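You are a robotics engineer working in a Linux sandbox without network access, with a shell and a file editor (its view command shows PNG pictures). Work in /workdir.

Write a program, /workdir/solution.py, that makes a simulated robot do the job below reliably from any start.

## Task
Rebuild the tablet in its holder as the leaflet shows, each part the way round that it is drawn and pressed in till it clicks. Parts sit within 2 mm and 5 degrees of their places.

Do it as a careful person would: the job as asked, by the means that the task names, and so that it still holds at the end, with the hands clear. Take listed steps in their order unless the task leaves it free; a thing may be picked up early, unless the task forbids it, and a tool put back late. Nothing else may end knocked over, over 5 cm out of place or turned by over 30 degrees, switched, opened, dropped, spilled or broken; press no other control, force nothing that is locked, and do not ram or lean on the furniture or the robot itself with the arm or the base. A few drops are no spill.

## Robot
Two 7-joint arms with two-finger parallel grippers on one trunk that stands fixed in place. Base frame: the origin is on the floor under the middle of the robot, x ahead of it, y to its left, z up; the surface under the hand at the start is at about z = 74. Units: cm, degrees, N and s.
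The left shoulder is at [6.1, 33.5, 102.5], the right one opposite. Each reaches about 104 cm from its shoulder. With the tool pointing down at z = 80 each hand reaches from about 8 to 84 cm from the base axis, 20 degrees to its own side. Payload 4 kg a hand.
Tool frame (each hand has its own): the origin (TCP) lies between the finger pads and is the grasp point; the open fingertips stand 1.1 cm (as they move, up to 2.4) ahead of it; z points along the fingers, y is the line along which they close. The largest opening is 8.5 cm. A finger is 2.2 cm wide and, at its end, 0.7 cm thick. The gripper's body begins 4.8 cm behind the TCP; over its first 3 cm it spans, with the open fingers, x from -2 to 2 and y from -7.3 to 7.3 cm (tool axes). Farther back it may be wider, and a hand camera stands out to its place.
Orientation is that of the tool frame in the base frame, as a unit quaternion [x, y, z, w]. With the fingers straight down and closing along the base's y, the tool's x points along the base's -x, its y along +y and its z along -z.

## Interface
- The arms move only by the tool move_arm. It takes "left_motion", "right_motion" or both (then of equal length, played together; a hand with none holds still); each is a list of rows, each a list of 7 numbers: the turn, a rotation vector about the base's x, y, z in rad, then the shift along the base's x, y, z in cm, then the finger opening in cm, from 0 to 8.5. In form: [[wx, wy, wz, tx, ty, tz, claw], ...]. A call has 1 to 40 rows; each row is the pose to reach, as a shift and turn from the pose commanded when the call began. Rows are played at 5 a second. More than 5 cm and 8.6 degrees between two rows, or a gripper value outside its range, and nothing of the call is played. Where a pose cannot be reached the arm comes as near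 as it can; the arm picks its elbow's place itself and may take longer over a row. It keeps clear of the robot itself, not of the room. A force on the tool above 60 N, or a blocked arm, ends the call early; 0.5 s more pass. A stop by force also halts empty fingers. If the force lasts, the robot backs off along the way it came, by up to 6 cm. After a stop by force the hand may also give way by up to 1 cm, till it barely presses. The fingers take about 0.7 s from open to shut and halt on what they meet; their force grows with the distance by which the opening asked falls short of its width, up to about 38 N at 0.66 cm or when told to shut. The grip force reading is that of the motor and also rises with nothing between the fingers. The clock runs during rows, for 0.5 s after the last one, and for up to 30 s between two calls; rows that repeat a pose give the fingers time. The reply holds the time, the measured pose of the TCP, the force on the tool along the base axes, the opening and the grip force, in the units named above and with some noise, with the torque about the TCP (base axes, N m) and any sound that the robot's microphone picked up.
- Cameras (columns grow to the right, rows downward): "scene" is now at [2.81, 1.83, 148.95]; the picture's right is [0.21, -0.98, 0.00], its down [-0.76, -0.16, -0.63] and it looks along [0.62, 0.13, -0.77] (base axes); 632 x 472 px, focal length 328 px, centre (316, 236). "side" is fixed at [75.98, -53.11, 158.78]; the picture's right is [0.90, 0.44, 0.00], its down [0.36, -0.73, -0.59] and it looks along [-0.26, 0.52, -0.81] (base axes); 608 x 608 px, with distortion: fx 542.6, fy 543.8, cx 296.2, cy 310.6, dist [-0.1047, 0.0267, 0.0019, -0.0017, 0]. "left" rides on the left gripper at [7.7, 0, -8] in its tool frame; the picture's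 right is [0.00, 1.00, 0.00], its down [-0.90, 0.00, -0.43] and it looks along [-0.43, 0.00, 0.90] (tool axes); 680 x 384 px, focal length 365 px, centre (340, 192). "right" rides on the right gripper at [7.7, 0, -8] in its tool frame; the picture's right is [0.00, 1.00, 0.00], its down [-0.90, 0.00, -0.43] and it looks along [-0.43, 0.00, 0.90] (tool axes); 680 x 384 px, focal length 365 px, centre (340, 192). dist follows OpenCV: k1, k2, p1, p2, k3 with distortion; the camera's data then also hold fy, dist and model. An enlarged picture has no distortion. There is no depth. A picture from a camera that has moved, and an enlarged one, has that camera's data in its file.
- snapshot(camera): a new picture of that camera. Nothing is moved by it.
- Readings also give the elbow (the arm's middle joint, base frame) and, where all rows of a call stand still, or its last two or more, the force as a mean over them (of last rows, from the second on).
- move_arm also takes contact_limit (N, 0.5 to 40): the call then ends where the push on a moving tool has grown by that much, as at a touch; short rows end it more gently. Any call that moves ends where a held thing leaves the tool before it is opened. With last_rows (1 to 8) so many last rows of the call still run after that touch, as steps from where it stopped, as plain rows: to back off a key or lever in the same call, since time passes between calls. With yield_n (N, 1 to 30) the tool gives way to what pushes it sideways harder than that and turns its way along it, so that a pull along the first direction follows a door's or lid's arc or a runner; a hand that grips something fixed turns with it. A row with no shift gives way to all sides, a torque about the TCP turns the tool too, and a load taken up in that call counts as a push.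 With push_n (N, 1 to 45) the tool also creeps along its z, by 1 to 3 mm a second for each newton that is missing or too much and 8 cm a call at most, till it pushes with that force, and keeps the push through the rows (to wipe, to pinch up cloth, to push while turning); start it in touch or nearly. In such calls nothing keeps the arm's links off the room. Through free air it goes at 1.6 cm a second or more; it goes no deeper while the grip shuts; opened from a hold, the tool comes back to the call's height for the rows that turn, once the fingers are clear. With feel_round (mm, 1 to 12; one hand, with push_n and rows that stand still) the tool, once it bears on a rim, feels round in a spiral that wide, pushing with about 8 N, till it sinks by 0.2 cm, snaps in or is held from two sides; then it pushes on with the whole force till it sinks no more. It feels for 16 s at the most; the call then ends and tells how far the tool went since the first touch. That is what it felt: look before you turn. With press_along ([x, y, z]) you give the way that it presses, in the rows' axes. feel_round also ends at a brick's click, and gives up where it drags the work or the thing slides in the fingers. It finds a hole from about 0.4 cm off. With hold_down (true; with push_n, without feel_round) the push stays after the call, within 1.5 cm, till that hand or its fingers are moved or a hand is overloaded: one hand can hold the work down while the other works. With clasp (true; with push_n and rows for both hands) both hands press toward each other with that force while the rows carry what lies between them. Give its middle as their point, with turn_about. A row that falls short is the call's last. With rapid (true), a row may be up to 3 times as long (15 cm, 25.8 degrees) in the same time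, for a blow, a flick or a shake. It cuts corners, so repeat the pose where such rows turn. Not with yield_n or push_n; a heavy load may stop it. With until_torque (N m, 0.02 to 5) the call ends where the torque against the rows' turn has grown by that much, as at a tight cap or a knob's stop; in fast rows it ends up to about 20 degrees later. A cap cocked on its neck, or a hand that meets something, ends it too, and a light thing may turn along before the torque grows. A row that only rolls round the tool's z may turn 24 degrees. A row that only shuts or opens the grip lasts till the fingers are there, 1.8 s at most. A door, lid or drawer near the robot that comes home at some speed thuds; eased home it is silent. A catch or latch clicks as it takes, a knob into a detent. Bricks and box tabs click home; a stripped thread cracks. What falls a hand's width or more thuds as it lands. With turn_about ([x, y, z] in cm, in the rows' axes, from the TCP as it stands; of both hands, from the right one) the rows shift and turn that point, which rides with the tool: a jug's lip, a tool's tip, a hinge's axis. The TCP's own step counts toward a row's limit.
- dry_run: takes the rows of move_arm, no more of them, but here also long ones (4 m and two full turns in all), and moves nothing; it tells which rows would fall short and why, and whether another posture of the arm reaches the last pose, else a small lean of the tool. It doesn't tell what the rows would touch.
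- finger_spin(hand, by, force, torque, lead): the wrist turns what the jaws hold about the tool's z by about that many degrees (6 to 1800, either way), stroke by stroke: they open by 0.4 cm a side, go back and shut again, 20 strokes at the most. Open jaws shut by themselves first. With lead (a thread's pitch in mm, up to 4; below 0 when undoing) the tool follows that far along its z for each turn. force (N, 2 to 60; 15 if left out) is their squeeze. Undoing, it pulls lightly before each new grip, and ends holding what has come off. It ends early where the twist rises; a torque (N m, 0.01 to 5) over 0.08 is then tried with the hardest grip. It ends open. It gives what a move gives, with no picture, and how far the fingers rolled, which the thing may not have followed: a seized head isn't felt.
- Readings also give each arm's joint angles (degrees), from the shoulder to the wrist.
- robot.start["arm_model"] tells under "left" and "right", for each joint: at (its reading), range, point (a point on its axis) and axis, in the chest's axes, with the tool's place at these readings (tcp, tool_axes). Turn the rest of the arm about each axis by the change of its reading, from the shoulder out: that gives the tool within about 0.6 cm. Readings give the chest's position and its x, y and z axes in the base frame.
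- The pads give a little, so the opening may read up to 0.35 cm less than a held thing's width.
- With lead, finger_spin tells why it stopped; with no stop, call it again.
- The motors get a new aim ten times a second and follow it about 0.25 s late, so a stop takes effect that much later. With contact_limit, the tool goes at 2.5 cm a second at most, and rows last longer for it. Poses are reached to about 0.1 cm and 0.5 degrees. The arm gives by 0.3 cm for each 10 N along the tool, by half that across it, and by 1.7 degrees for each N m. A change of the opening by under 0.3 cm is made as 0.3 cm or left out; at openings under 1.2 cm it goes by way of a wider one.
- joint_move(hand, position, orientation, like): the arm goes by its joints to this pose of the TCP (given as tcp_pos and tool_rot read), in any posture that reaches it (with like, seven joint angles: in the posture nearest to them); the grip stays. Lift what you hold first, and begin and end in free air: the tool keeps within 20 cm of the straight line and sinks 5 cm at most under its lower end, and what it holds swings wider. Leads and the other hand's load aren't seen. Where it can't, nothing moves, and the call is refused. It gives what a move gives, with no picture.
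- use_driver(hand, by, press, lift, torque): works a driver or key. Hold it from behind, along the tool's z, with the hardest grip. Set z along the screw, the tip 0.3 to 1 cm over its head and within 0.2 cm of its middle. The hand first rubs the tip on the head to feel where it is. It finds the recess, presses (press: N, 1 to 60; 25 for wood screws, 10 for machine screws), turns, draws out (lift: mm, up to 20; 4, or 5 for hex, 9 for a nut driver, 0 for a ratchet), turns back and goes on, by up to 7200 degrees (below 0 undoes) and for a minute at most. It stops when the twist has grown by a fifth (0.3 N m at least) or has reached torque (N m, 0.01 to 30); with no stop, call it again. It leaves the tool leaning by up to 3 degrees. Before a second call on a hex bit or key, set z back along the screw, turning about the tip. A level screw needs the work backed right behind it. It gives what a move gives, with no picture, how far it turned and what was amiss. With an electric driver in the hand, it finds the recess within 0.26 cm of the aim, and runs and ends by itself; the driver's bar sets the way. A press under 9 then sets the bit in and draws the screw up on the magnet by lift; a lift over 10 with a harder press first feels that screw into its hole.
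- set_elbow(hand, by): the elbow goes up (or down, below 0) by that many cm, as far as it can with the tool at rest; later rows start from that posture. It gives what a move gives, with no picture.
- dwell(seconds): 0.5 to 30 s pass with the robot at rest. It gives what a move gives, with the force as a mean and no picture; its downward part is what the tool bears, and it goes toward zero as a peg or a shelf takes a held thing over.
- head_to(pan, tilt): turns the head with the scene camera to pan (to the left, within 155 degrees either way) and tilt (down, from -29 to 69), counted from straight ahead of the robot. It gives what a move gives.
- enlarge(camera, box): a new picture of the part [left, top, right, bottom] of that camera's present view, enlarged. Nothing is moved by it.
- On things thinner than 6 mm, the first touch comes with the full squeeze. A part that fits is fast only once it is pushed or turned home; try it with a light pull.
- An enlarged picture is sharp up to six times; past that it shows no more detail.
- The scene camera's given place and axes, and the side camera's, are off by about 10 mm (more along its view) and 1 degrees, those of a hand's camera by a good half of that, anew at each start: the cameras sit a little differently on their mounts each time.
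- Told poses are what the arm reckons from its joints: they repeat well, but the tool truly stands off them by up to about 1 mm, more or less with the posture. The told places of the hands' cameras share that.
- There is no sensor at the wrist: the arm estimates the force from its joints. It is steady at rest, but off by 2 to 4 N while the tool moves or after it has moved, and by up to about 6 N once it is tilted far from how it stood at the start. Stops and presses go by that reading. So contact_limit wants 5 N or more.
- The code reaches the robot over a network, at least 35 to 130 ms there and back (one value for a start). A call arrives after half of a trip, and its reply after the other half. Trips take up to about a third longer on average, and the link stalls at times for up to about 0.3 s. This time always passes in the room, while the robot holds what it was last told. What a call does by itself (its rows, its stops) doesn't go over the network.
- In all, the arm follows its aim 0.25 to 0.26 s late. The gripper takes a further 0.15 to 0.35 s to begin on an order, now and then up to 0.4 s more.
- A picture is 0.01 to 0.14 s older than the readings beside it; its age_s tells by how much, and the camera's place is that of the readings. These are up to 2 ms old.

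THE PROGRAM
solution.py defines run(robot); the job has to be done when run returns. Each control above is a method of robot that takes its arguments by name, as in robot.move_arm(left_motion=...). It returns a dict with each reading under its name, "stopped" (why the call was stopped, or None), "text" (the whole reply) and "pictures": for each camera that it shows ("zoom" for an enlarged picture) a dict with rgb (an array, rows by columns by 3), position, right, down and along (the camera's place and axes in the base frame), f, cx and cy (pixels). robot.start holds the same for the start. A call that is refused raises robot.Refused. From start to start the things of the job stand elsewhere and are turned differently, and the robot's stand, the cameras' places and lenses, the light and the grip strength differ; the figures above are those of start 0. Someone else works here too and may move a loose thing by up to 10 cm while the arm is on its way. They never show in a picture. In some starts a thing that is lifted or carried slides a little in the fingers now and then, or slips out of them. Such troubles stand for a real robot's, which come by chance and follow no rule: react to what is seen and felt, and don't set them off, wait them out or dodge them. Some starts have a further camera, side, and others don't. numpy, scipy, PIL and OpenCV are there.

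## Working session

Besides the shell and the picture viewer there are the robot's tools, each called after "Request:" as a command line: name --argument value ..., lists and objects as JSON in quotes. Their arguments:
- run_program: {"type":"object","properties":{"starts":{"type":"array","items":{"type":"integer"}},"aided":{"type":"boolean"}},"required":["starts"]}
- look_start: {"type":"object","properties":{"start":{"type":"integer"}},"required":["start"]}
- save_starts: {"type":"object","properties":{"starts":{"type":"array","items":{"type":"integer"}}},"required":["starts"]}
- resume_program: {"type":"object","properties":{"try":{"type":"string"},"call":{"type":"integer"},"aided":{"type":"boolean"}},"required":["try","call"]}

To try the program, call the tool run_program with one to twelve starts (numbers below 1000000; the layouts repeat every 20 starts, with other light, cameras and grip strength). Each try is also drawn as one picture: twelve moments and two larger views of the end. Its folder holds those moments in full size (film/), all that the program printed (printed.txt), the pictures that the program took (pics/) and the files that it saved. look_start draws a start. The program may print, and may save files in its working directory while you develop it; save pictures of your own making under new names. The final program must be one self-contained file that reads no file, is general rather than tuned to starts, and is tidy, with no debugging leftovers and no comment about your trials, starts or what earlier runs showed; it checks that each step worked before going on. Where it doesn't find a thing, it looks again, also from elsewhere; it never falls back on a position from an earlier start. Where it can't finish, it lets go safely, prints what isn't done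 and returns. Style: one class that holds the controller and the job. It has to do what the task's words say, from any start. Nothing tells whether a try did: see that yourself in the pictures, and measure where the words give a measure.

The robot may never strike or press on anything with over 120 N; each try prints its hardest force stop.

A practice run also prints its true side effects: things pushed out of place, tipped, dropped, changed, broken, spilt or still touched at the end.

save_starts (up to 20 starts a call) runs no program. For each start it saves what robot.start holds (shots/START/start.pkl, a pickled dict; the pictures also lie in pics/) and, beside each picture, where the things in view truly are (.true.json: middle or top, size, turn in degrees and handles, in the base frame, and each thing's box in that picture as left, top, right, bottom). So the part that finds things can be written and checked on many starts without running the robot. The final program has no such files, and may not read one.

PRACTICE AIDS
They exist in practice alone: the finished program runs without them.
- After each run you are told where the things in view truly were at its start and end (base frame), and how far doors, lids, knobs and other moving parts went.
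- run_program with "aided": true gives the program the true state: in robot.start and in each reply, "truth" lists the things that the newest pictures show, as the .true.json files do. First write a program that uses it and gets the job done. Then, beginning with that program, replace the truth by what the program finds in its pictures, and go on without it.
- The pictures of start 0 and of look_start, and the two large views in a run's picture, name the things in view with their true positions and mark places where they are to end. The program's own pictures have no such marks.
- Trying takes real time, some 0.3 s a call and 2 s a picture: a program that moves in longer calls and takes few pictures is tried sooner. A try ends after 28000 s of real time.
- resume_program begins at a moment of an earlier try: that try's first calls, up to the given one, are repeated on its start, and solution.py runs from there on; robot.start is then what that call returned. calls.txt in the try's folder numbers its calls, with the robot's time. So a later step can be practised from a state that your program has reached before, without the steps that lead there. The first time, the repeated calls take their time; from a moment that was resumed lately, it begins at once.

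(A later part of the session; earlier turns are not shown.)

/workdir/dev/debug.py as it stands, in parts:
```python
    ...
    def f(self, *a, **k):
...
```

Request:
run_program --starts '[49,55,58,59,60,61,62,63,64,65]' --aided true

```text
start 49: the program ran to its end; ended at 1557 s after 1013 calls; force stops 0; side effects: none; picture: runs/039_start49/film.png
truly, at the start (base frame, cm): main board middle [72.7, 40.2, 75.7], turned -94.0 degrees; large camera middle [76.3, -7.1, 75.8], turned -96.0 degrees; small camera middle [70.0, -18.0, 75.8], turned -96.0 degrees; card reader middle [75.3, -23.9, 75.7], turned 0.0 degrees; vibration motor middle [64.8, -12.1, 75.7], turned -92.0 degrees; headphone socket middle [70.7, -6.8, 75.8], turned -91.0 degrees; charging board middle [64.4, -17.7, 75.7], turned -92.0 degrees; antenna module middle [76.0, -12.7, 75.7], turned -4.0 degrees; loudspeaker middle [65.1, -6.5, 75.8], turned -92.0 degrees; loudspeaker middle [64.1, -23.2, 75.8], turned -90.0 degrees; tablet battery middle [64.5, 45.6, 75.7], turned -93.0 degrees; tablet battery middle [63.8, 36.0, 75.7], turned -93.0 degrees; wide shield middle [75.6, -18.3, 75.7], turned -3.0 degrees; small shield middle [69.7, -23.6, 75.7], turned -96.0 degrees; back cover middle [95.9, -10.2, 77.0], turned -79.0 degrees; camera window middle [70.4, -12.4, 75.7], turned -96.0 degrees
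truly, at the end (base frame, cm): main board middle [74.2, 12.8, 76.2], turned -90.0 degrees; large camera middle [74.4, 20.0, 76.3], turned -91.0 degrees; card reader middle [71.9, 20.0, 76.2], turned -91.0 degrees; vibration motor middle [69.5, 20.0, 76.2], turned -92.0 degrees; headphone socket middle [74.5, 3.6, 76.2], turned -90.0 degrees; charging board middle [71.6, 3.8, 76.2], turned -90.0 degrees; antenna module middle [69.1, 4.0, 76.2], turned -90.0 degrees; loudspeaker middle [66.2, 4.0, 76.3], turned -90.0 degrees; loudspeaker middle [66.2, 20.0, 76.3], turned -91.0 degrees; tablet battery middle [68.5, 8.9, 76.2], turned -90.0 degrees; tablet battery middle [68.5, 15.1, 76.2], turned -90.0 degrees; wide shield middle [74.2, 15.4, 76.3], turned -90.0 degrees; small shield middle [74.2, 11.4, 76.3], turned -90.0 degrees; back cover middle [70.0, 12.0, 76.6], turned -90.0 degrees; camera window middle [74.4, 20.0, 77.0], turned -90.0 degrees; stand plate middle [67.8, 12.0, 77.0], turned -90.0 degrees
4 lines; [] ['The tablet is rebuilt.']

start 55: the program did not end by itself; ended at 465 s after 333 calls; force stops 0; side effects: none; picture: runs/039_start55/film.png
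truly, at the start (base frame, cm): main board middle [78.3, 28.2, 75.7], turned -93.0 degrees; large camera middle [59.5, -22.3, 75.8], turned -92.0 degrees; small camera middle [54.1, -33.6, 75.8], turned -92.0 degrees; card reader middle [59.8, -39.1, 75.7], turned 4.0 degrees; vibration motor middle [48.4, -28.1, 75.7], turned -87.0 degrees; headphone socket middle [53.9, -22.4, 75.8], turned -86.0 degrees; charging board middle [48.5, -33.7, 75.7], turned -87.0 degrees; antenna module middle [59.6, -27.9, 75.7], turned 1.0 degrees; loudspeaker middle [48.3, -22.5, 75.8], turned -88.0 degrees; loudspeaker middle [48.6, -39.3, 75.8], turned -86.0 degrees; tablet battery middle [70.0, 33.6, 75.7], turned -92.0 degrees; tablet battery middle [69.4, 24.0, 75.7], turned -92.0 degrees; wide shield middle [59.7, -33.5, 75.7], turned 2.0 degrees; small shield middle [54.2, -39.2, 75.7], turned -92.0 degrees; back cover middle [83.5, -34.7, 77.0], turned -63.0 degrees; camera window middle [54.0, -28.0, 75.7], turned -91.0 degrees
truly, at the end (base frame, cm): main board middle [69.2, -2.2, 76.2], turned -90.0 degrees; large camera middle [69.4, 5.0, 76.3], turned -90.0 degrees; small camera middle [69.5, -9.0, 76.2], turned -90.0 degrees; card reader middle [66.0, -19.5, 74.2], turned 179.0 degrees; vibration motor middle [64.5, 5.0, 76.2], turned -85.0 degrees; headphone socket middle [53.9, -22.4, 75.8], turned -86.0 degrees; charging board middle [48.5, -33.7, 75.7], turned -87.0 degrees; antenna module middle [59.6, -27.9, 75.7], turned 1.0 degrees; loudspeaker middle [48.3, -22.5, 75.8], turned -88.0 degrees; loudspeaker middle [48.6, -39.3, 75.8], turned -86.0 degrees; tablet battery middle [70.0, 33.6, 75.7], turned -92.0 degrees; tablet battery middle [69.4,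 24.0, 75.7], turned -92.0 degrees; wide shield middle [69.2, 0.4, 76.3], turned -90.0 degrees; small shield middle [69.2, -3.6, 76.3], turned -90.0 degrees; back cover middle [83.5, -34.7, 77.0], turned -63.0 degrees; camera window middle [54.0, -28.0, 75.7], turned -91.0 degrees

start 58: the program ran to its end; ended at 1076 s after 729 calls; force stops 0; side effects: none; picture: runs/039_start58/film.png
truly, at the start (base frame, cm): main board middle [69.4, 29.7, 75.7], turned -98.0 degrees; large camera middle [67.1, -20.5, 75.8], turned -91.0 degrees; small camera middle [61.8, -31.9, 75.8], turned -91.0 degrees; card reader middle [67.5, -37.3, 75.7], turned 5.0 degrees; vibration motor middle [56.0, -26.5, 75.7], turned -87.0 degrees; headphone socket middle [61.5, -20.7, 75.8], turned -86.0 degrees; charging board middle [56.2, -32.0, 75.7], turned -87.0 degrees; antenna module middle [67.2, -26.1, 75.7], turned 1.0 degrees; loudspeaker middle [55.9, -20.9, 75.8], turned -87.0 degrees; loudspeaker middle [56.3, -37.6, 75.8], turned -85.0 degrees; tablet battery middle [61.5, 35.7, 75.7], turned -97.0 degrees; tablet battery middle [60.2, 26.2, 75.7], turned -97.0 degrees; wide shield middle [67.4, -31.7, 75.7], turned 2.0 degrees; small shield middle [61.9, -37.5, 75.7], turned -91.0 degrees; back cover middle [80.5, -29.5, 77.0], turned -79.0 degrees; camera window middle [61.6, -26.3, 75.7], turned -91.0 degrees
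truly, at the end (base frame, cm): main board middle [64.2, 2.9, 76.2], turned -90.0 degrees; large camera middle [64.4, 10.1, 76.3], turned -90.0 degrees; small camera middle [64.5, -3.9, 76.2], turned -90.0 degrees; card reader middle [61.9, 10.1, 76.2], turned -90.0 degrees; vibration motor middle [59.5, 10.1, 76.2], turned -67.0 degrees; headphone socket middle [64.5, -6.3, 76.2], turned -90.0 degrees; charging board middle [61.6, -6.1, 76.2], turned -88.0 degrees; antenna module middle [59.1, -5.9, 76.2], turned -91.0 degrees; loudspeaker middle [56.2, -6.0, 76.3], turned -90.0 degrees; loudspeaker middle [56.2, 10.0, 76.3], turned -91.0 degrees; tablet battery middle [58.5, -1.0, 76.2], turned -90.0 degrees; wide shield middle [64.2, 5.5, 76.3], turned -90.0 degrees; small shield middle [64.2, 1.5, 76.3], turned -90.0 degrees; back cover middle [60.0, 2.1, 76.6], turned -90.0 degrees; camera window middle [64.5, 10.0, 77.0], turned -90.0 degrees; stand plate middle [57.8, 2.1, 77.0], turned -90.0 degrees
1 lines; [] ['The tablet is rebuilt.']

start 59: the program ran to its end; ended at 1368 s after 887 calls; force stops 1, the hardest at 60 N; side effects: none; picture: runs/039_start59/film.png
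truly, at the start (base frame, cm): main board middle [65.3, 39.6, 75.7], turned -63.0 degrees; large camera middle [60.6, -13.7, 75.8], turned -90.0 degrees; small camera middle [55.7, -25.2, 75.8], turned -90.0 degrees; card reader middle [61.6, -30.5, 75.7], turned 6.0 degrees; vibration motor middle [49.8, -19.9, 75.7], turned -85.0 degrees; headphone socket middle [55.0, -14.0, 75.8], turned -84.0 degrees; charging board middle [50.1, -25.5, 75.7], turned -85.0 degrees; antenna module middle [60.9, -19.3, 75.7], turned 3.0 degrees; loudspeaker middle [49.5, -14.3, 75.8], turned -86.0 degrees; loudspeaker middle [50.4, -31.1, 75.8], turned -84.0 degrees; tablet battery middle [55.4, 40.0, 75.7], turned -62.0 degrees; tablet battery middle [59.7, 31.5, 75.7], turned -62.0 degrees; wide shield middle [61.3, -24.9, 75.7], turned 4.0 degrees; small shield middle [56.0, -30.8, 75.7], turned -90.0 degrees; back cover middle [84.3, -13.9, 77.0], turned -73.0 degrees; camera window middle [55.4, -19.6, 75.7], turned -89.0 degrees
truly, at the end (base frame, cm): main board middle [64.2, 7.8, 76.2], turned -90.0 degrees; large camera middle [64.4, 15.0, 76.3], turned -90.0 degrees; small camera middle [64.5, 1.0, 76.2], turned -90.0 degrees; card reader middle [61.9, 15.0, 76.2], turned -90.0 degrees; vibration motor middle [59.5, 15.0, 76.2], turned -11.0 degrees; headphone socket middle [64.5, -1.4, 76.2], turned -88.0 degrees; charging board middle [61.6, -1.2, 76.2], turned -92.0 degrees; loudspeaker middle [56.2, 15.0, 76.3], turned -90.0 degrees; loudspeaker middle [56.2, -1.0, 76.3], turned -90.0 degrees; tablet battery middle [58.5, 3.9, 76.2], turned -90.0 degrees; tablet battery middle [58.5, 10.1, 76.2], turned -90.0 degrees; wide shield middle [64.2, 10.4, 76.3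], turned -89.0 degrees; small shield middle [64.2, 6.4, 76.3], turned -89.0 degrees; back cover middle [60.0, 7.0, 76.6], turned -90.0 degrees; camera window middle [64.5, 15.0, 77.0], turned -91.0 degrees; stand plate middle [57.8, 7.0, 77.0], turned -90.0 degrees
7 lines; [] ['The tablet is rebuilt.']

start 60: the program did not end by itself; ended at 722 s after 460 calls; force stops 0; side effects: none; picture: runs/039_start60/film.png
truly, at the start (base frame, cm): main board middle [59.0, 38.5, 75.7], turned -80.0 degrees; large camera middle [65.0, -5.4, 75.8], turned -91.0 degrees; small camera middle [59.6, -16.7, 75.8], turned -92.0 degrees; card reader middle [65.4, -22.2, 75.7], turned 5.0 degrees; vibration motor middle [53.9, -11.3, 75.7], turned -87.0 degrees; headphone socket middle [59.4, -5.5, 75.8], turned -86.0 degrees; charging board middle [54.0, -16.9, 75.7], turned -87.0 degrees; antenna module middle [65.1, -11.0, 75.7], turned 1.0 degrees; loudspeaker middle [53.8, -5.7, 75.8], turned -88.0 degrees; loudspeaker middle [54.2, -22.5, 75.8], turned -85.0 degrees; tablet battery middle [49.7, 41.8, 75.7], turned -79.0 degrees; tablet battery middle [51.3, 32.3, 75.7], turned -79.0 degrees; wide shield middle [65.2, -16.6, 75.7], turned 2.0 degrees; small shield middle [59.8, -22.3, 75.7], turned -92.0 degrees; back cover middle [82.5, -14.1, 77.0], turned -96.0 degrees; camera window middle [59.5, -11.1, 75.7], turned -91.0 degrees
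truly, at the end (base frame, cm): main board middle [64.2, 12.8, 76.2], turned -90.0 degrees; large camera middle [64.4, 20.0, 76.3], turned -90.0 degrees; small camera middle [64.5, 6.0, 76.2], turned -180.0 degrees; card reader middle [65.4, -22.2, 75.7], turned 5.0 degrees; vibration motor middle [59.5, 20.0, 76.2], turned -84.0 degrees; headphone socket middle [59.4, -5.5, 75.8], turned -86.0 degrees; charging board middle [54.0, -16.9, 75.7], turned -87.0 degrees; antenna module middle [65.1, -11.0, 75.7], turned 1.0 degrees; loudspeaker middle [53.8, -5.7, 75.8], turned -88.0 degrees; loudspeaker middle [54.2, -22.5, 75.8], turned -85.0 degrees; tablet battery middle [49.7, 41.8, 75.7], turned -79.0 degrees; tablet battery middle [51.3, 32.3, 75.7], turned -79.0 degrees; wide shield middle [64.2, 15.4, 76.3], turned -90.0 degrees; small shield middle [64.2, 11.4, 76.3], turned -90.0 degrees; back cover middle [82.5, -14.1, 77.0], turned -96.0 degrees; camera window middle [59.5, -11.1, 75.7], turned -91.0 degrees

start 61: the program did not end by itself; ended at 963 s after 670 calls; force stops 0; side effects: none; picture: runs/039_start61/film.png
truly, at the start (base frame, cm): main board middle [66.3, 22.9, 75.7], turned -91.0 degrees; large camera middle [59.7, -21.0, 75.8], turned -83.0 degrees; small camera middle [56.1, -33.0, 75.8], turned -83.0 degrees; card reader middle [62.6, -37.5, 75.7], turned 13.0 degrees; vibration motor middle [49.6, -28.5, 75.7], turned -78.0 degrees; headphone socket middle [54.1, -22.0, 75.8], turned -77.0 degrees; charging board middle [50.6, -34.0, 75.7], turned -78.0 degrees; antenna module middle [60.6, -26.5, 75.7], turned 10.0 degrees; loudspeaker middle [48.6, -23.0, 75.8], turned -79.0 degrees; loudspeaker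 middle [51.6, -39.5, 75.8], turned -77.0 degrees; tablet battery middle [57.9, 27.9, 75.7], turned -90.0 degrees; tablet battery middle [57.6, 18.3, 75.7], turned -90.0 degrees; wide shield middle [61.6, -32.0, 75.7], turned 11.0 degrees; small shield middle [57.1, -38.5, 75.7], turned -83.0 degrees; back cover middle [78.3, -28.9, 77.0], turned -114.0 degrees; camera window middle [55.1, -27.5, 75.7], turned -82.0 degrees
truly, at the end (base frame, cm): main board middle [69.2, -2.2, 76.2], turned -90.0 degrees; large camera middle [69.4, 5.0, 76.3], turned -90.0 degrees; small camera middle [69.5, -9.0, 76.2], turned -90.0 degrees; card reader middle [66.9, 5.0, 76.2], turned -90.0 degrees; vibration motor middle [64.5, 5.0, 76.2], turned -79.0 degrees; headphone socket middle [69.5, -11.4, 76.2], turned -90.0 degrees; charging board middle [66.6, -11.2, 76.2], turned -91.0 degrees; antenna module middle [64.1, -11.0, 76.2], turned -90.0 degrees; loudspeaker middle [61.2, -11.0, 76.3], turned -89.0 degrees; loudspeaker middle [61.2, 5.0, 76.3], turned -90.0 degrees; tablet battery middle [63.5, 0.1, 76.2], turned -90.0 degrees; wide shield middle [69.2, 0.4, 76.3], turned -90.0 degrees; small shield middle [69.2, -3.6, 76.3], turned -90.0 degrees; back cover middle [65.0, -2.9, 76.6], turned -90.0 degrees; camera window middle [55.1, -27.5, 75.7], turned -82.0 degrees; stand plate middle [49.3, 23.3, 75.7], turned -90.0 degrees

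start 62: the program ran to its end; ended at 1018 s after 728 calls; force stops 0; side effects: none; picture: runs/039_start62/film.png
truly, at the start (base frame, cm): main board middle [60.8, 27.7, 75.7], turned -87.0 degrees; large camera middle [58.1, -18.1, 75.8], turned -100.0 degrees; small camera middle [51.1, -28.5, 75.8], turned -100.0 degrees; card reader middle [56.0, -34.8, 75.7], turned -4.0 degrees; vibration motor middle [46.3, -22.2, 75.7], turned -96.0 degrees; headphone socket middle [52.6, -17.4, 75.8], turned -95.0 degrees; charging board middle [45.6, -27.8, 75.7], turned -96.0 degrees; antenna module middle [57.4, -23.7, 75.7], turned -8.0 degrees; loudspeaker middle [47.0, -16.7, 75.8], turned -96.0 degrees; loudspeaker middle [44.9, -33.3, 75.8], turned -94.0 degrees; tablet battery middle [52.0, 32.1, 75.7], turned -86.0 degrees; tablet battery middle [52.4, 22.5, 75.7], turned -86.0 degrees; wide shield middle [56.7, -29.2, 75.7], turned -7.0 degrees; small shield middle [50.4, -34.1, 75.7], turned -100.0 degrees; back cover middle [82.1, -26.7, 77.0], turned -102.0 degrees; camera window middle [51.9, -23.0, 75.7], turned -100.0 degrees
truly, at the end (base frame, cm): main board middle [64.2, 2.8, 76.2], turned -90.0 degrees; large camera middle [64.4, 10.0, 76.3], turned -90.0 degrees; small camera middle [64.5, -4.0, 76.2], turned -91.0 degrees; card reader middle [61.9, 10.0, 76.2], turned -90.0 degrees; vibration motor middle [59.5, 10.0, 76.2], turned -99.0 degrees; headphone socket middle [64.5, -6.4, 76.2], turned -89.0 degrees; charging board middle [61.6, -6.2, 76.2], turned -89.0 degrees; antenna module middle [59.1, -6.0, 76.2], turned -90.0 degrees; loudspeaker middle [56.2, -6.0, 76.3], turned -90.0 degrees; loudspeaker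 middle [56.2, 10.0, 76.3], turned -91.0 degrees; tablet battery middle [58.5, -1.1, 76.2], turned -90.0 degrees; tablet battery middle [58.5, 5.1, 76.2], turned -90.0 degrees; wide shield middle [64.2, 5.4, 76.3], turned -90.0 degrees; small shield middle [64.2, 1.4, 76.3], turned -90.0 degrees; back cover middle [60.0, 2.0, 76.6], turned -90.0 degrees; camera window middle [64.4, 10.0, 77.0], turned -90.0 degrees
1 lines; [] ['The tablet is rebuilt.']

start 63: the program ran to its end; ended at 1101 s after 760 calls; force stops 0; side effects: none; picture: runs/039_start63/film.png
truly, at the start (base frame, cm): main board middle [68.0, 34.2, 75.7], turned -115.0 degrees; large camera middle [71.6, -17.3, 75.8], turned -115.0 degrees; small camera middle [62.2, -25.6, 75.8], turned -115.0 degrees; card reader middle [65.3, -32.9, 75.7], turned -19.0 degrees; vibration motor middle [59.1, -18.3, 75.7], turned -110.0 degrees; headphone socket middle [66.4, -15.2, 75.8], turned -109.0 degrees; charging board middle [57.0, -23.5, 75.7], turned -110.0 degrees; antenna module middle [69.5, -22.5, 75.7], turned -23.0 degrees; loudspeaker middle [61.2, -13.1, 75.8], turned -111.0 degrees; loudspeaker middle [54.9, -28.7, 75.8], turned -109.0 degrees; tablet battery middle [62.3, 42.2, 75.7], turned -114.0 degrees; tablet battery middle [58.2, 33.6, 75.7], turned -114.0 degrees; wide shield middle [67.4, -27.7, 75.7], turned -21.0 degrees; small shield middle [60.1, -30.8, 75.7], turned -115.0 degrees; back cover middle [86.9, -15.6, 77.0], turned -90.0 degrees; camera window middle [64.3, -20.4, 75.7], turned -115.0 degrees
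truly, at the end (base frame, cm): main board middle [69.2, 7.8, 76.2], turned -90.0 degrees; large camera middle [69.4, 15.0, 76.3], turned -90.0 degrees; small camera middle [69.5, 1.0, 76.2], turned -90.0 degrees; card reader middle [66.9, 15.0, 76.2], turned -90.0 degrees; vibration motor middle [64.5, 15.0, 76.2], turned -109.0 degrees; headphone socket middle [69.5, -1.4, 76.2], turned -90.0 degrees; charging board middle [66.6, -1.2, 76.2], turned -89.0 degrees; antenna module middle [64.1, -1.0, 76.2], turned -90.0 degrees; loudspeaker middle [61.2, -1.0, 76.3], turned -90.0 degrees; loudspeaker middle [61.2, 15.0, 76.3], turned -90.0 degrees; tablet battery middle [63.5, 3.9, 76.2], turned -90.0 degrees; tablet battery middle [63.5, 10.1, 76.2], turned -90.0 degrees; wide shield middle [69.2, 10.4, 76.3], turned -89.0 degrees; small shield middle [69.2, 6.4, 76.3], turned -90.0 degrees; back cover middle [65.0, 7.0, 76.6], turned -90.0 degrees; camera window middle [69.5, 14.9, 77.0], turned -90.0 degrees
1 lines; [] ['The tablet is rebuilt.']

start 64: the program ran to its end; ended at 1071 s after 710 calls; force stops 0; side effects: none; picture: runs/039_start64/film.png
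truly, at the start (base frame, cm): main board middle [67.8, 30.0, 75.7], turned -75.0 degrees; large camera middle [50.1, -20.5, 75.8], turned -62.0 degrees; small camera middle [51.1, -33.0, 75.8], turned -62.0 degrees; card reader middle [58.8, -34.9, 75.7], turned 34.0 degrees; vibration motor middle [43.4, -31.1, 75.7], turned -57.0 degrees; headphone socket middle [45.3, -23.4, 75.8], turned -56.0 degrees; charging board middle [46.3, -35.8, 75.7], turned -57.0 degrees; antenna module middle [53.0, -25.3, 75.7], turned 31.0 degrees; loudspeaker middle [40.5, -26.3, 75.8], turned -58.0 degrees; loudspeaker middle [49.2, -40.6, 75.8], turned -56.0 degrees; tablet battery middle [58.2, 32.3, 75.7], turned -74.0 degrees; tablet battery middle [60.7, 23.1, 75.7], turned -73.0 degrees; wide shield middle [55.9, -30.1, 75.7], turned 32.0 degrees; small shield middle [54.0, -37.8, 75.7], turned -62.0 degrees; back cover middle [77.6, -30.0, 77.0], turned -116.0 degrees; camera window middle [48.2, -28.2, 75.7], turned -61.0 degrees
truly, at the end (base frame, cm): main board middle [64.2, -2.2, 76.2], turned -90.0 degrees; large camera middle [64.4, 5.0, 76.3], turned -90.0 degrees; small camera middle [64.5, -9.0, 76.2], turned -90.0 degrees; card reader middle [61.9, 5.0, 76.2], turned -90.0 degrees; vibration motor middle [59.5, 5.0, 76.2], turned -57.0 degrees; headphone socket middle [64.5, -11.4, 76.2], turned -90.0 degrees; charging board middle [61.6, -11.2, 76.2], turned -90.0 degrees; antenna module middle [59.1, -11.0, 76.2], turned -90.0 degrees; loudspeaker middle [56.2, -11.0, 76.3], turned -90.0 degrees; loudspeaker middle [56.2, 5.0, 76.3], turned -90.0 degrees; tablet battery middle [58.5, -6.1, 76.2], turned -90.0 degrees; tablet battery middle [58.5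, 0.1, 76.2], turned -90.0 degrees; wide shield middle [64.2, 0.4, 76.3], turned -90.0 degrees; small shield middle [64.2, -3.6, 76.3], turned -90.0 degrees; back cover middle [60.0, -3.0, 76.6], turned -90.0 degrees; camera window middle [64.4, 5.0, 77.0], turned -90.0 degrees
1 lines; [] ['The tablet is rebuilt.']

start 65: the program ran to its end; ended at 1456 s after 886 calls; force stops 0; side effects: none; picture: runs/039_start65/film.png
truly, at the start (base frame, cm): main board middle [72.7, 27.3, 75.7], turned -88.0 degrees; large camera middle [68.2, -21.5, 75.8], turned -91.0 degrees; small camera middle [62.9, -32.8, 75.8], turned -92.0 degrees; card reader middle [68.6, -38.3, 75.7], turned 5.0 degrees; vibration motor middle [57.2, -27.3, 75.7], turned -87.0 degrees; headphone socket middle [62.6, -21.6, 75.8], turned -86.0 degrees; charging board middle [57.3, -32.9, 75.7], turned -87.0 degrees; antenna module middle [68.4, -27.1, 75.7], turned 1.0 degrees; loudspeaker middle [57.0, -21.7, 75.8], turned -88.0 degrees; loudspeaker middle [57.4, -38.5, 75.8], turned -85.0 degrees; tablet battery middle [64.0, 31.8, 75.7], turned -87.0 degrees; tablet battery middle [64.3, 22.2, 75.7], turned -87.0 degrees; wide shield middle [68.5, -32.7, 75.7], turned 2.0 degrees; small shield middle [63.0, -38.4, 75.7], turned -92.0 degrees; back cover middle [85.7, -28.0, 77.0], turned -85.0 degrees; camera window middle [62.8, -27.2, 75.7], turned -91.0 degrees
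truly, at the end (base frame, cm): main board middle [69.2, -2.1, 76.2], turned -90.0 degrees; large camera middle [69.4, 5.1, 76.3], turned -90.0 degrees; small camera middle [69.5, -8.9, 76.2], turned -89.0 degrees; card reader middle [66.9, 5.1, 76.2], turned -90.0 degrees; vibration motor middle [64.5, 5.1, 76.2], turned -83.0 degrees; headphone socket middle [69.5, -11.3, 76.2], turned -90.0 degrees; charging board middle [66.6, -11.1, 76.2], turned -90.0 degrees; antenna module middle [64.1, -10.9, 76.2], turned -89.0 degrees; loudspeaker middle [61.2, -10.9, 76.3], turned -90.0 degrees; loudspeaker middle [61.2, 5.1, 76.3], turned -90.0 degrees; tablet battery middle [63.5, -6.0, 76.2], turned -90.0 degrees; tablet battery middle [63.5, 0.2, 76.2], turned -90.0 degrees; wide shield middle [69.2, 0.5, 76.3], turned -90.0 degrees; small shield middle [69.2, -3.5, 76.3], turned -90.0 degrees; back cover middle [65.0, -2.9, 76.6], turned -90.0 degrees; camera window middle [69.4, 5.1, 77.0], turned -92.0 degrees
6 lines; [] ['The tablet is rebuilt.']
```

```bash
cd /workdir; for s in 55 60 61; do echo "== $s"; ls -la --time-style=full-iso runs/039_start$s | awk '{print $5,$7,$9}' | grep -v state | cut -c1-60 | tr '\n' ';'; echo; cat runs/039_start$s/printed.txt | tail -5; tail -3 runs/039_start$s/log.txt | cut -c1-200; tail -2 runs/039_start$s/calls.txt; done; free -m; df -h /workdir /tmp; ps aux --sort=-rss | head -5 | cut -c1-150; dmesg 2>/dev/null | tail -5
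```

```text
== 55
  ;4096 16:18:55.831029115 .;4096 16:06:58.943002914 ..;6774 00:00:00.000000000 calls.txt;4096 16:18:55.775029113 film;1587072 00:00:00.000000000 film.png;30971 16:16:46.643024394 log.txt;12288 16:16:47.287766959 pics;0 16:06:42.799002324 printed.txt;92033 16:06:42.472187629 solution.py;
 455.3       ['lift'] r err [0.   0.   0.04] F [0.5 0.8 0.3] w 1.32 0.0 q [ 22  55   1  56  -2  69 -81]
 460.5       ['park'] r err [-0.02 -0.01 -0.01] F [1.7 0.3 0.7] w 1.32 0.1 q [-46  11 -33 101   6  69 102]
 465.2       ['view_from_above'] r err [ 0.05  0.06 -0.05] F [ 0.3  0.2 -0.8] w 8.51 0.1 q [ 11  45 -16  32  12 104 -20]
332 465.2 s move_arm
333 465.3 s snapshot
== 60
  ;4096 16:25:30.883043554 .;4096 16:06:58.943002914 ..;9427 00:00:00.000000000 calls.txt;4096 16:25:30.827043552 film;1382526 00:00:00.000000000 film.png;44764 16:23:09.247038377 log.txt;12288 16:22:54.367037834 pics;0 16:06:42.247632353 printed.txt;92033 16:06:41.819813208 solution.py;
 715.2   refresh l tablet [ 0.02  0.01 -0.01 -0.05] holder [0.11 0.05 0.21] match 0.98
 715.2   CHECK [-0.   -0.01 -0.    0.05] match 0.97 
 715.2 STEP 6 card reader call 459
459 716.1 s enlarge
460 722.1 s move_arm
== 61
  ;4096 16:32:14.695058313 .;4096 16:06:58.943002914 ..;13806 00:00:00.000000000 calls.txt;4096 16:32:14.599058310 film;1515476 00:00:00.000000000 film.png;65788 16:31:48.719057364 log.txt;20480 16:31:49.387057388 pics;0 16:06:42.559965264 printed.txt;92033 16:06:42.145423069 solution.py;
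 952.4       ['lift'] r err [-0.   -0.    0.07] F [ 0.7 -0.1 -0.7] w 0.19 0.1 q [ 30  55  19  49 -16  78 -16]
 956.2       ['park'] r err [-0.01 -0.02 -0.01] F [ 0.3  1.2 -0.6] w 0.19 0.1 q [-15   9   4 102  -1  69 109]
 962.9       ['view_from_above'] r err [0.01 0.01 0.01] F [-0.5  0.3 -1. ] w 8.51 0.1 q [ 11  47 -15  30  12  97 -19]
669 962.9 s move_arm
670 963.1 s snapshot
               total        used        free      shared  buff/cache   available
Mem:            3984         381        3306          13         552        3603
Swap:              0           0           0
Filesystem      Size  Used Avail Use% Mounted on
/dev/vda        252G   12G   70G  15% /
/dev/vda        252G   12G   70G  15% /
USER       PID %CPU %MEM    VSZ   RSS TTY      STAT START   TIME COMMAND
root         1  0.5  0.3  66496 14624 ?        S<Ll 00:22   5:38 /process_api --firecracker-init --addr 0.0.0.0:2024 --max-ws-buffer-size 32768 --bloc
agent    24597  0.0  0.1   7112  4224 ?        R    16:45   0:00 ps aux --sort=-rss
agent    24599  0.0  0.0   7696  3388 ?        S    16:45   0:00 cut -c1-150
```

```bash
cd /workdir && for s in 49 55 58 59 60 61 62 63 64 65; do echo "== $s $(grep -c DRAW runs/039_start$s/log.txt) draws; $(tail -1 runs/039_start$s/log.txt | cut -c1-80)"; awk '/STEP/{st=$3" "$4" "$5} /!!/{print "   ",$1,st,substr($0,11,110)}' runs/039_start$s/log.txt; done
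```

```text
== 49 3 draws; 1556.6 real 2199.097140312195 cpu 128.010853758 views 320
    562.7 6 card reader ! play the left arm stopped: stopped in row 6 (left hand): the held thing left the tool; the commanded pose is
    562.7 6 card reader ! fit_part the left arm stopped: stopped in row 6 (left hand): the held thing left the tool; the commanded pos
    1046.0 12 battery call ! play the left arm stopped: stopped in row 6 (left hand): the held thing left the tool; the commanded pose is
    1046.0 12 battery call ! fit_part the left arm stopped: stopped in row 6 (left hand): the held thing left the tool; the commanded pos
    1083.6 12 battery call ! play the left arm stopped: stopped in row 14 (left hand): the force on the tool changed by as much as was as
    1172.7 13 battery call ! play the left arm stopped: stopped in row 11 (left hand): the held thing left the tool; the commanded pose i
    1172.7 13 battery call ! fit_part the left arm stopped: stopped in row 11 (left hand): the held thing left the tool; the commanded po
== 55 3 draws;  465.2       ['view_from_above'] r err [ 0.05  0.06 -0.05] F [ 0.3  0.2 -0.8] w 
    452.4 6 card reader ! play the right arm stopped: stopped in row 12 (right hand): the held thing left the tool; the commanded pose
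    452.4 6 card reader ! fit_part the right arm stopped: stopped in row 12 (right hand): the held thing left the tool; the commanded 
== 58 1 draws; 1076.2 real 1643.693161725998 cpu 86.264122194 views 239
== 59 4 draws; 1368.5 real 1988.2474579811096 cpu 142.088575925 views 278
    368.2 5 vibration motor ! play the left arm stopped: stopped in row 11 (left hand): the held thing left the tool; the commanded pose i
    368.2 5 vibration motor ! fit_part the left arm stopped: stopped in row 11 (left hand): the held thing left the tool; the commanded po
    409.2 5 vibration motor ! play the left arm stopped: stopped in row 1 (left hand): the held thing left the tool; the commanded pose is
    409.2 5 vibration motor ! fit_part the left arm stopped: stopped in row 1 (left hand): the held thing left the tool; the commanded pos
    442.3 5 vibration motor ! play the right arm stopped: stopped in row 4 (right hand): the held thing left the tool; the commanded pose 
    442.3 5 vibration motor ! fit_part the right arm stopped: stopped in row 4 (right hand): the held thing left the tool; the commanded p
    476.5 5 vibration motor ! play the right arm stopped: stopped in row 4 (right hand): the held thing left the tool; the commanded pose 
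    476.5 5 vibration motor ! fit_part the right arm stopped: stopped in row 4 (right hand): the held thing left the tool; the commanded p
    523.8 5 vibration motor ! fit_part the grip missed it
    556.4 5 vibration motor ! play the right arm stopped: stopped in row 10 (right hand): the force on the tool changed by as much as was 
    557.9 5 vibration motor ! fit_part it had to be drawn clear
    882.4 9 headphone socket ! play the right arm stopped: stopped in row 15 (right hand): the force on the tool passed its limit at 60 N (
== 60 6 draws;  715.2 STEP 6 card reader call 459
    395.1 4 small camera ! fit_part it does not go into its place
    429.7 4 small camera ! play the left arm stopped: stopped in row 14 (left hand): the force on the tool changed by as much as was as
    480.7 4 small camera ! fit_part it had to be turned over
    484.6 4 small camera ! play the right arm stopped: out of reach
    530.8 4 small camera ! play the left arm stopped: stopped in row 14 (left hand): the force on the tool changed by as much as was as
    579.5 4 small camera ! fit_part it had to be turned over
== 61 1 draws;  962.9       ['view_from_above'] r err [0.01 0.01 0.01] F [-0.5  0.3 -1. ] w 8.5
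    948.8 14 back cover ! fit_part it does not click in
== 62 2 draws; 1018.4 real 1587.1930162906647 cpu 86.524227349 views 239
== 63 1 draws; 1100.9 real 1674.7918646335602 cpu 86.93142215 views 246
== 64 1 draws; 1071.1 real 1659.8240232467651 cpu 93.103678664 views 231
== 65 8 draws; 1456.3 real 2039.3653559684753 cpu 152.493343026 views 278
    148.2 0 main board ! play the left arm stopped: stopped in row 7 (left hand): the held thing left the tool; the commanded pose is
    148.2 0 main board ! fit_part the left arm stopped: stopped in row 7 (left hand): the held thing left the tool; the commanded pos
    201.9 0 main board ! fit_part it had to be laid on the tablet
    256.3 0 main board ! play the right arm stopped: stopped in row 15 (right hand): the force on the tool changed by as much as was 
    307.6 0 main board ! fit_part it does not go into its place
    351.2 0 main board ! fit_part the grip missed it
    439.2 1 wide shield ! play the right arm stopped: stopped in row 7 (right hand): the held thing left the tool; the commanded pose 
    439.2 1 wide shield ! fit_part the right arm stopped: stopped in row 7 (right hand): the held thing left the tool; the commanded p
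    1276.7 14 back cover ! play the right arm stopped: stopped in row 15 (right hand): the force on the tool changed by as much as was 
```

```bash
cd /workdir && cat dev/st.sh dev/lg.sh; dev/lg.sh 39:60 305 400 | cut -c1-170 | head -70
```

```text
#!/bin/bash
# usage: st.sh RUN:START STEP [lines] [skip]  -> condensed log of a step
n=${1%%:*}; st=${1#*:}; awk -v s=$2 '/ STEP /{on=($3==s)} on' /workdir/runs/$(printf %03d $n)_*start$st/log.txt | grep "RECOG\|GRIPS\|'feel\|'grasp\|DRAW\|'draw\|CHECK\|fit_part\|PRESS\|measured \[" | sed -E "s/np.float64//g; s/ +/ /g; s/\[ /[/g; s/ \]/]/g; s/ q \[.*//; s/array//; s/RECOGNISE \[[^]]*\]/REC/; s/ half.*//; s/-?0\. /0 /g; s/['(),]//g; s/!! fit_part/!!/" | cut -c1-115 | tail -n +${4:-1} | head -${3:-30}
#!/bin/bash
# usage: lg.sh RUN:START T0 T1 [width]
n=${1%%:*}; st=${1#*:}; awk -v a=$2 -v b=$3 '$1>=a && $1<=b' /workdir/runs/$(printf %03d $n)_*start$st/log.txt | sed -E "s/np.float64//g; s/ +/ /g; s/\['([a-z_]+)'\]/\1/; s/\[ /[/g; s/ \]/]/g" | cut -c1-${4:-105}
 305.7 approach r err [-0.05 -0.01 -0.02] F [0.9 1.2 -0.5] w 1.76 0.1 q [14 47 -6 79 5 54 -22]
 306.8 measure r err [-0.03 -0.03 0.02] F [1. -1.5 -0.1] w 1.76 0.0 q [15 40 -6 92 5 47 -25]
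 308.1 measure r err [0. -0. -0.03] F [0.3 -1.7 0.2] w 1.76 0.1 q [14 47 -6 79 5 54 -22]
 308.1 measured [59.66 -16.7 75.39 -0. 0. -91.64] z-floor -0.51 match 0.93
 309.0 pick r err [-0.02 -0.02 -0.01] F [-0.8 -0.5 0.5] w 1.76 0.1 q [14 49 -5 80 5 51 -22]
 311.2 feel r err [-0.02 0.01 0.] F [-0.2 -0.6 -0.7] w 1.76 0.1 q [14 50 -5 81 5 49 -22]
 313.1 grasp r err [-0.02 0.01 -0.01] F [-0.2 -0.6 -0.6] w 1.0 25.3 q [14 50 -5 81 5 49 -22]
 314.5 grasp r err [0. 0.01 0.04] F [-0.5 -0.9 -0.3] w 1.0 25.8 q [14 50 -5 80 5 50 -22]
 314.5 rise: err stayed 22 rose 121 
 314.5 slid [0.02 -0.09 0. -0. -0. -0.] match 0.90 w 1.0
 315.7 pick r err [-0.02 -0.01 0.05] F [-0.6 -0.3 0.3] w 1.0 25.4 q [14 49 -5 80 5 51 -22]
 315.7 held [0.03 -0.08 0.01 -0.33 0.08 -0.] match 0.90 w 1.0
 318.6 set_down r err [-0.06 -0.06 -0.02] F [0.2 -1.6 -0.1] w 1.0 25.6 q [32 70 -5 32 5 78 -35]
 318.6 slid [-0. -0. 0. -0. -0. -0.] match 0.88 w 1.0
 318.6 refresh r tablet [-0.05 -0.14 -0.06 0.07] holder [0. -0.03 0.28] match 0.99
 320.0 set_down r err [0. 0.01 0.04] F [-0.6 -1.1 -0.5] w 1.0 25.6 q [32 70 -5 32 5 77 -35]
 321.6 set_down r err [0.01 -0.01 -0.03] F [-0.7 -0.8 -1.] w 1.0 25.2 q [32 71 -5 32 5 77 -35]
 323.3 release r err [0.01 -0.01 -0.02] F [-0.7 -0.7 -1.] w 1.28 0.1 q [32 71 -5 32 5 77 -35]
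 325.4 lift r err [0.01 0.03 -0.11] F [1.2 -0.5 -0.9] w 1.28 0.0 q [33 69 -5 29 5 82 -35]
 326.9 hover r err [-0.01 -0.03 -0.06] F [1.4 0. -1.2] w 0.0 35.3 q [33 68 -5 29 5 82 -35]
 326.9 refresh r tablet [0.02 0.03 0.02 -0.01] holder [0.02 -0. 0.27] match 0.99
 326.9 CHECK [0.19 0.22 0. -0.47] match 0.58 
 328.9 draw r err [-0. -0.03 0.01] F [-0.7 0.5 -0.1] w 0.0 35.7 q [32 68 -5 29 5 83 -35]
 332.5 feel r err [0. -0.01 0.] F [0.1 -0.4 -1.6] w 0.0 35.6 q [32 71 -5 33 5 77 -35]
 334.0 draw r err [0.04 -0.04 0.03] F [0.7 -1.1 -1.] w 0.0 35.6 q [32 70 -5 33 5 76 -35]
 336.3 lift r err [0.03 0.03 -0.03] F [-1.2 -0.4 0.] w 0.0 35.6 q [33 69 -5 28 4 83 -35]
 336.3 DRAW [-0.23 0.19] 0.35
 337.3 hover r err [-0.08 0.01 -0.04] F [1.5 1.2 0.] w 0.0 35.5 q [33 69 -5 28 4 83 -35]
 337.3 refresh r tablet [-0.04 -0.03 0.02 -0.05] holder [-0.02 -0.03 0.22] match 0.99
 337.3 CHECK [-0.16 0.23 0. -0.04] match 0.58 
 338.8 draw r err [-0.03 -0. -0.12] F [-0.2 -0.7 -1.5] w 0.0 36.0 q [33 70 -4 26 4 84 -35]
 342.3 feel r err [-0.03 0.02 -0.05] F [-0.1 -1.4 0.9] w 0.0 34.9 q [33 71 -4 31 4 78 -35]
 343.4 draw r err [0.04 0.06 0.35] F [-0.5 -1.4 5.5] w 0.0 34.8 q [33 71 -4 31 4 78 -35]
 345.0 draw r err [0.17 0.14 0.37] F [2. 0. 4.2] w 0.0 35.3 q [33 71 -4 33 4 77 -35]
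 346.5 lift r err [0.04 -0.02 0.03] F [0.3 0.2 -0.2] w 0.0 35.9 q [33 68 -4 30 4 82 -35]
 346.5 DRAW [-0.23 -0.16] 0.75
 348.2 hover r err [-0.02 -0.02 0.04] F [1.7 -0.5 -0.9] w 0.0 35.7 q [33 69 -4 28 4 84 -35]
 348.2 refresh r tablet [0.07 -0.05 -0.01 -0.13] holder [0.05 -0.07 0.09] match 0.98
 348.2 CHECK [-0.17 0.24 0. -0.01] match 0.60 
 349.6 draw r err [0.02 -0.02 0.04] F [1.7 -1.2 -1.3] w 0.0 36.0 q [33 69 -4 26 4 84 -34]
 353.1 feel r err [0.03 0.01 -0.01] F [-1.3 -1.4 0.2] w 0.0 35.3 q [33 71 -4 31 4 78 -35]
 354.5 draw r err [0.18 0.11 0.76] F [-0.7 -1.2 8.2] w 0.0 35.1 q [33 71 -4 32 4 77 -35]
 356.1 draw r err [0.37 0.25 0.76] F [2.1 1.5 8.4] w 0.0 35.2 q [33 70 -4 34 4 76 -35]
 358.6 lift r err [-0.03 -0.01 -0.06] F [0. -0.4 0.2] w 0.0 35.7 q [33 68 -4 31 4 82 -35]
 358.6 DRAW [-0.24 -0.17] 1.15
 360.3 hover r err [0.02 0.02 -0.04] F [-0.4 -0.1 0.6] w 0.0 35.5 q [33 68 -4 28 4 83 -34]
 360.3 refresh r tablet [0.01 0.03 -0.01 0.01] holder [0.06 -0.05 0.1] match 0.99
 360.3 CHECK [-0.17 0.22 0. -0.01] match 0.61 
 361.6 draw r err [-0.03 0.04 0.08] F [0.6 -0.5 0.2] w 0.0 36.0 q [33 69 -4 27 4 84 -34]
 365.2 feel r err [-0.01 0. 0.04] F [0.5 -1.1 -0.7] w 0.0 35.8 q [33 71 -4 31 4 78 -35]
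 366.5 draw r err [0.14 0.09 0.8] F [-0.1 -0.9 8.5] w 0.0 35.0 q [33 71 -4 32 4 77 -35]
 368.0 draw r err [0.34 0.24 0.81] F [3.4 1.6 7.6] w 0.0 35.0 q [33 70 -4 33 4 76 -35]
 370.7 lift r err [-0.04 0.04 -0.08] F [1. -0.3 0.2] w 0.0 35.4 q [33 68 -4 30 4 82 -35]
 370.7 DRAW [-0.22 -0.17] 1.2
 372.4 hover r err [-0.04 -0.02 0.01] F [-0.9 -0.4 -1.5] w 0.0 36.1 q [33 68 -4 29 4 83 -34]
 372.4 refresh r tablet [-0. -0.02 0.01 0.02] holder [0.05 -0.06 0.12] match 1.00
 372.4 CHECK [-0.15 0.23 0. 0.23] match 0.57 
 373.8 draw r err [0.02 -0.01 -0.01] F [-0.5 -0.1 0.8] w 0.0 36.0 q [33 69 -4 27 4 84 -34]
 377.3 feel r err [-0.02 -0.01 0.03] F [1.3 -0.7 1.] w 0.0 35.9 q [33 71 -4 31 4 78 -34]
 378.6 draw r err [0.13 0.12 0.82] F [-0.5 -0.7 10.3] w 0.0 34.9 q [33 71 -4 32 4 77 -34]
 380.2 draw r err [0.35 0.26 0.83] F [3.9 1.3 9.] w 0.0 35.2 q [33 70 -4 34 4 76 -35]
 382.9 lift r err [-0.01 -0.06 -0.07] F [-0.1 -0.4 0.] w 0.0 36.0 q [33 68 -4 31 3 82 -34]
 382.9 DRAW [-0.23 -0.15] 1.2
 384.7 hover r err [-0.04 -0.01 0.04] F [0.1 -0.8 -0.3] w 0.0 35.9 q [33 68 -4 29 3 83 -34]
 384.7 refresh r tablet [0.02 -0.02 0. -0.01] holder [0.08 -0.08 0.11] match 0.99
 384.7 CHECK [-0.17 0.23 0. 0.16] match 0.57 
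 386.0 draw r err [-0.03 -0.05 -0.] F [0.1 -0.6 -1.8] w 0.0 35.8 q [33 69 -4 27 3 84 -34]
 389.6 feel r err [-0.06 -0.05 -0.01] F [-1.2 -0.6 0.] w 0.0 36.1 q [33 71 -3 32 3 78 -34]
 390.9 draw r err [0.12 0.08 0.8] F [-1.9 -1.1 10.5] w 0.0 34.7 q [33 71 -4 32 3 77 -34]
 392.4 draw r err [0.32 0.23 0.81] F [2. 0.6 9.1] w 0.0 34.4 q [33 70 -4 34 3 76 -34]
```

```bash
cd /workdir && awk '$1>=885 && $1<=953' runs/039_start61/log.txt | grep -v coverfit | cut -c1-150 | sed 's/  */ /g; s/ q .*//'
```

```text
 885.0 ['feel'] r err [ 0.05 -0.02 0.28] F [-0.3 -0.2 4.5] w 8.56 0.4
 887.5 ['draw'] r err [-0.02 0.01 0.14] F [-0.9 -0.1 2.8] w 8.56 0.1
 889.2 ['lift'] r err [0.01 0. 0.04] F [-0.7 1.3 -0.5] w 8.51 0.0
 889.2 DRAW [-1.01 0.16] 0.35
 890.4 ['hover'] r err [-0.01 -0.02 -0. ] F [ 0.2 1.3 -1.5] w 8.51 0.0
 890.4 truth [([65.0, -3.0, 76.7], -91.0, 0)]
 890.4 CHECK [ 0.01 -0.12 -0.03 -0.05] match 1.00 
 892.5 ['press'] r err [ 0.01 -0.1 -0.03] F [ 0.3 -0.4 -0.9] w 0.0 29.0
 894.3 ['press'] r err [ 0.02 -0.05 0. ] F [ 0.6 -0.6 -0.7] w 0.0 28.5
 895.9 ['press'] r err [ 0.07 -0.02 0.43] F [-0.6 -0.8 4.9] w 0.0 25.9
 897.2 ['press'] r err [0.14 0.02 0.82] F [-1.5 -1.4 9.8] w 0.0 25.7
 898.6 ['press'] r err [0.23 0.05 1.21] F [-3.6 -2.6 15.4] w 0.0 25.3
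 900.0 ['press'] r err [0.34 0.09 1.61] F [-1.7 -2. 19.5] w 0.0 26.1
 901.4 ['press'] r err [0.42 0.13 2. ] F [-2. -2.4 25.6] w 0.0 26.1
 903.5 ['press'] r err [0.52 0.16 2.4 ] F [-2.8 -2.8 29.9] w 0.0 25.8
 905.7 ['press'] r err [0.63 0.19 2.8 ] F [-3.4 -3.4 34.3] w 0.0 26.2
 907.9 ['press'] r err [0.76 0.25 3.19] F [-1.9 -3.2 39.9] w 0.0 25.8
 910.1 ['press'] r err [0.84 0.3 3.59] F [-2.2 -2.6 43.1] w 0.0 26.2
 912.4 ['press'] r err [ 0.02 -0.04 0.04] F [ 0.8 -0.2 2. ] w 0.0 25.7
 914.2 ['lift'] r err [ 0. 0. -0.02] F [ 0.9 0.3 -0.3] w 0.0 28.1
 914.2 PRESS clicks 14 of 15
 915.5 ['press'] r err [-0.03 0.01 -0.04] F [-0.2 0.7 -0.3] w 0.0 29.1
 917.3 ['press'] r err [-0.06 -0.01 -0.06] F [0.2 0.2 0.3] w 0.0 29.3
 918.9 ['press'] r err [0.05 0.03 0.4 ] F [-0.6 -1. 5.2] w 0.0 25.7
 920.2 ['press'] r err [0.11 0.07 0.79] F [-0.5 -1.3 9.8] w 0.0 26.0
 921.6 ['press'] r err [0.17 0.1 1.18] F [-2.6 -1.6 14.9] w 0.0 25.7
 923.0 ['press'] r err [0.26 0.14 1.58] F [-2.9 -1.9 19.5] w 0.0 26.0
 924.4 ['press'] r err [0.35 0.18 1.97] F [-3.7 -2.7 23.9] w 0.0 26.3
 925.8 ['press'] r err [0.47 0.23 2.37] F [-4. -3.2 28.6] w 0.0 25.9
 928.0 ['press'] r err [0.58 0.31 2.76] F [-2.1 -2. 31.8] w 0.0 25.8
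 930.1 ['press'] r err [0.65 0.35 3.16] F [-3. -2.8 36.2] w 0.0 26.0
 932.2 ['press'] r err [0.75 0.41 3.56] F [-3.7 -2.7 41.2] w 0.0 25.8
 934.6 ['press'] r err [-0.01 -0.01 0.02] F [-0.2 0. -0.2] w 0.0 25.6
 936.5 ['lift'] r err [-0. -0.11 0.07] F [-0.2 -0.4 -1.6] w 0.0 28.9
 936.5 PRESS clicks 14 of 15
 938.2 ['press'] r err [-0.01 -0.06 0.01] F [-0.1 0.8 -0.8] w 0.0 28.4
 940.0 ['press'] r err [ 0.03 -0.05 -0.06] F [0.3 0.1 0.9] w 0.0 28.8
 941.6 ['press'] r err [ 0.09 -0.03 0.41] F [-1.4 -0.7 6.7] w 0.0 26.1
 943.0 ['press'] r err [0.19 0. 0.72] F [-0.6 -0.5 10.1] w 0.0 26.1
 944.4 ['press'] r err [0.28 0.04 1.08] F [-2. -1. 14.5] w 0.0 26.0
 945.7 text: ['heard: snap']
 945.7 ['press'] r err [0.33 0.06 1.46] F [-2.5 -1.1 18.7] w 0.0 26.1
 947.3 text: ['heard: pop']
 947.3 ['press'] r err [-0.07 -0.08 -0.06] F [-0.2 0.4 0.9] w 0.0 28.5
 948.8 ['lift'] r err [ 0.06 -0.05 -0.01] F [-0.7 0.2 0.2] w 0.0 29.0
 948.8 PRESS clicks 14 of 15
 948.8 !! fit_part it does not click in
 950.8 ['release'] r err [ 0.05 -0.04 -0.03] F [-0.6 0.2 0.2] w 0.19 0.2
 952.4 ['lift'] r err [-0. -0. 0.07] F [ 0.7 -0.1 -0.7] w 0.19 0.1
```

```bash
cd /workdir && awk '$2>325 && $2<350 && $4=="enlarge"' runs/039_start60/calls.txt | tr '\n' ';'; python3 - <<'E'
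import glob,json,cv2,numpy as np
fs=sorted(glob.glob('/workdir/runs/039_start60/pics/*_zoom.png'))
fs=[f for f in fs if 240<int(f.split('/')[-1][:3])<290][:12]
ims=[cv2.putText(cv2.resize(cv2.imread(f),(453,256),interpolation=cv2.INTER_AREA),f.split('/')[-1][:3],(3,15),0,0.5,(0,0,255),2) for f in fs]
while len(ims)%3: ims.append(ims[0]*0)
cv2.imwrite('/workdir/dev/a.png',np.vstack([np.hstack(ims[i:i+3]) for i in range(0,len(ims),3)]))
E
```

```text
235 326.9 s enlarge;236 327.0 s enlarge;237 327.2 s enlarge;243 337.3 s enlarge;244 337.4 s enlarge;245 337.6 s enlarge;252 348.3 s enlarge;253 348.4 s enlarge;254 348.5 s enlarge;
```

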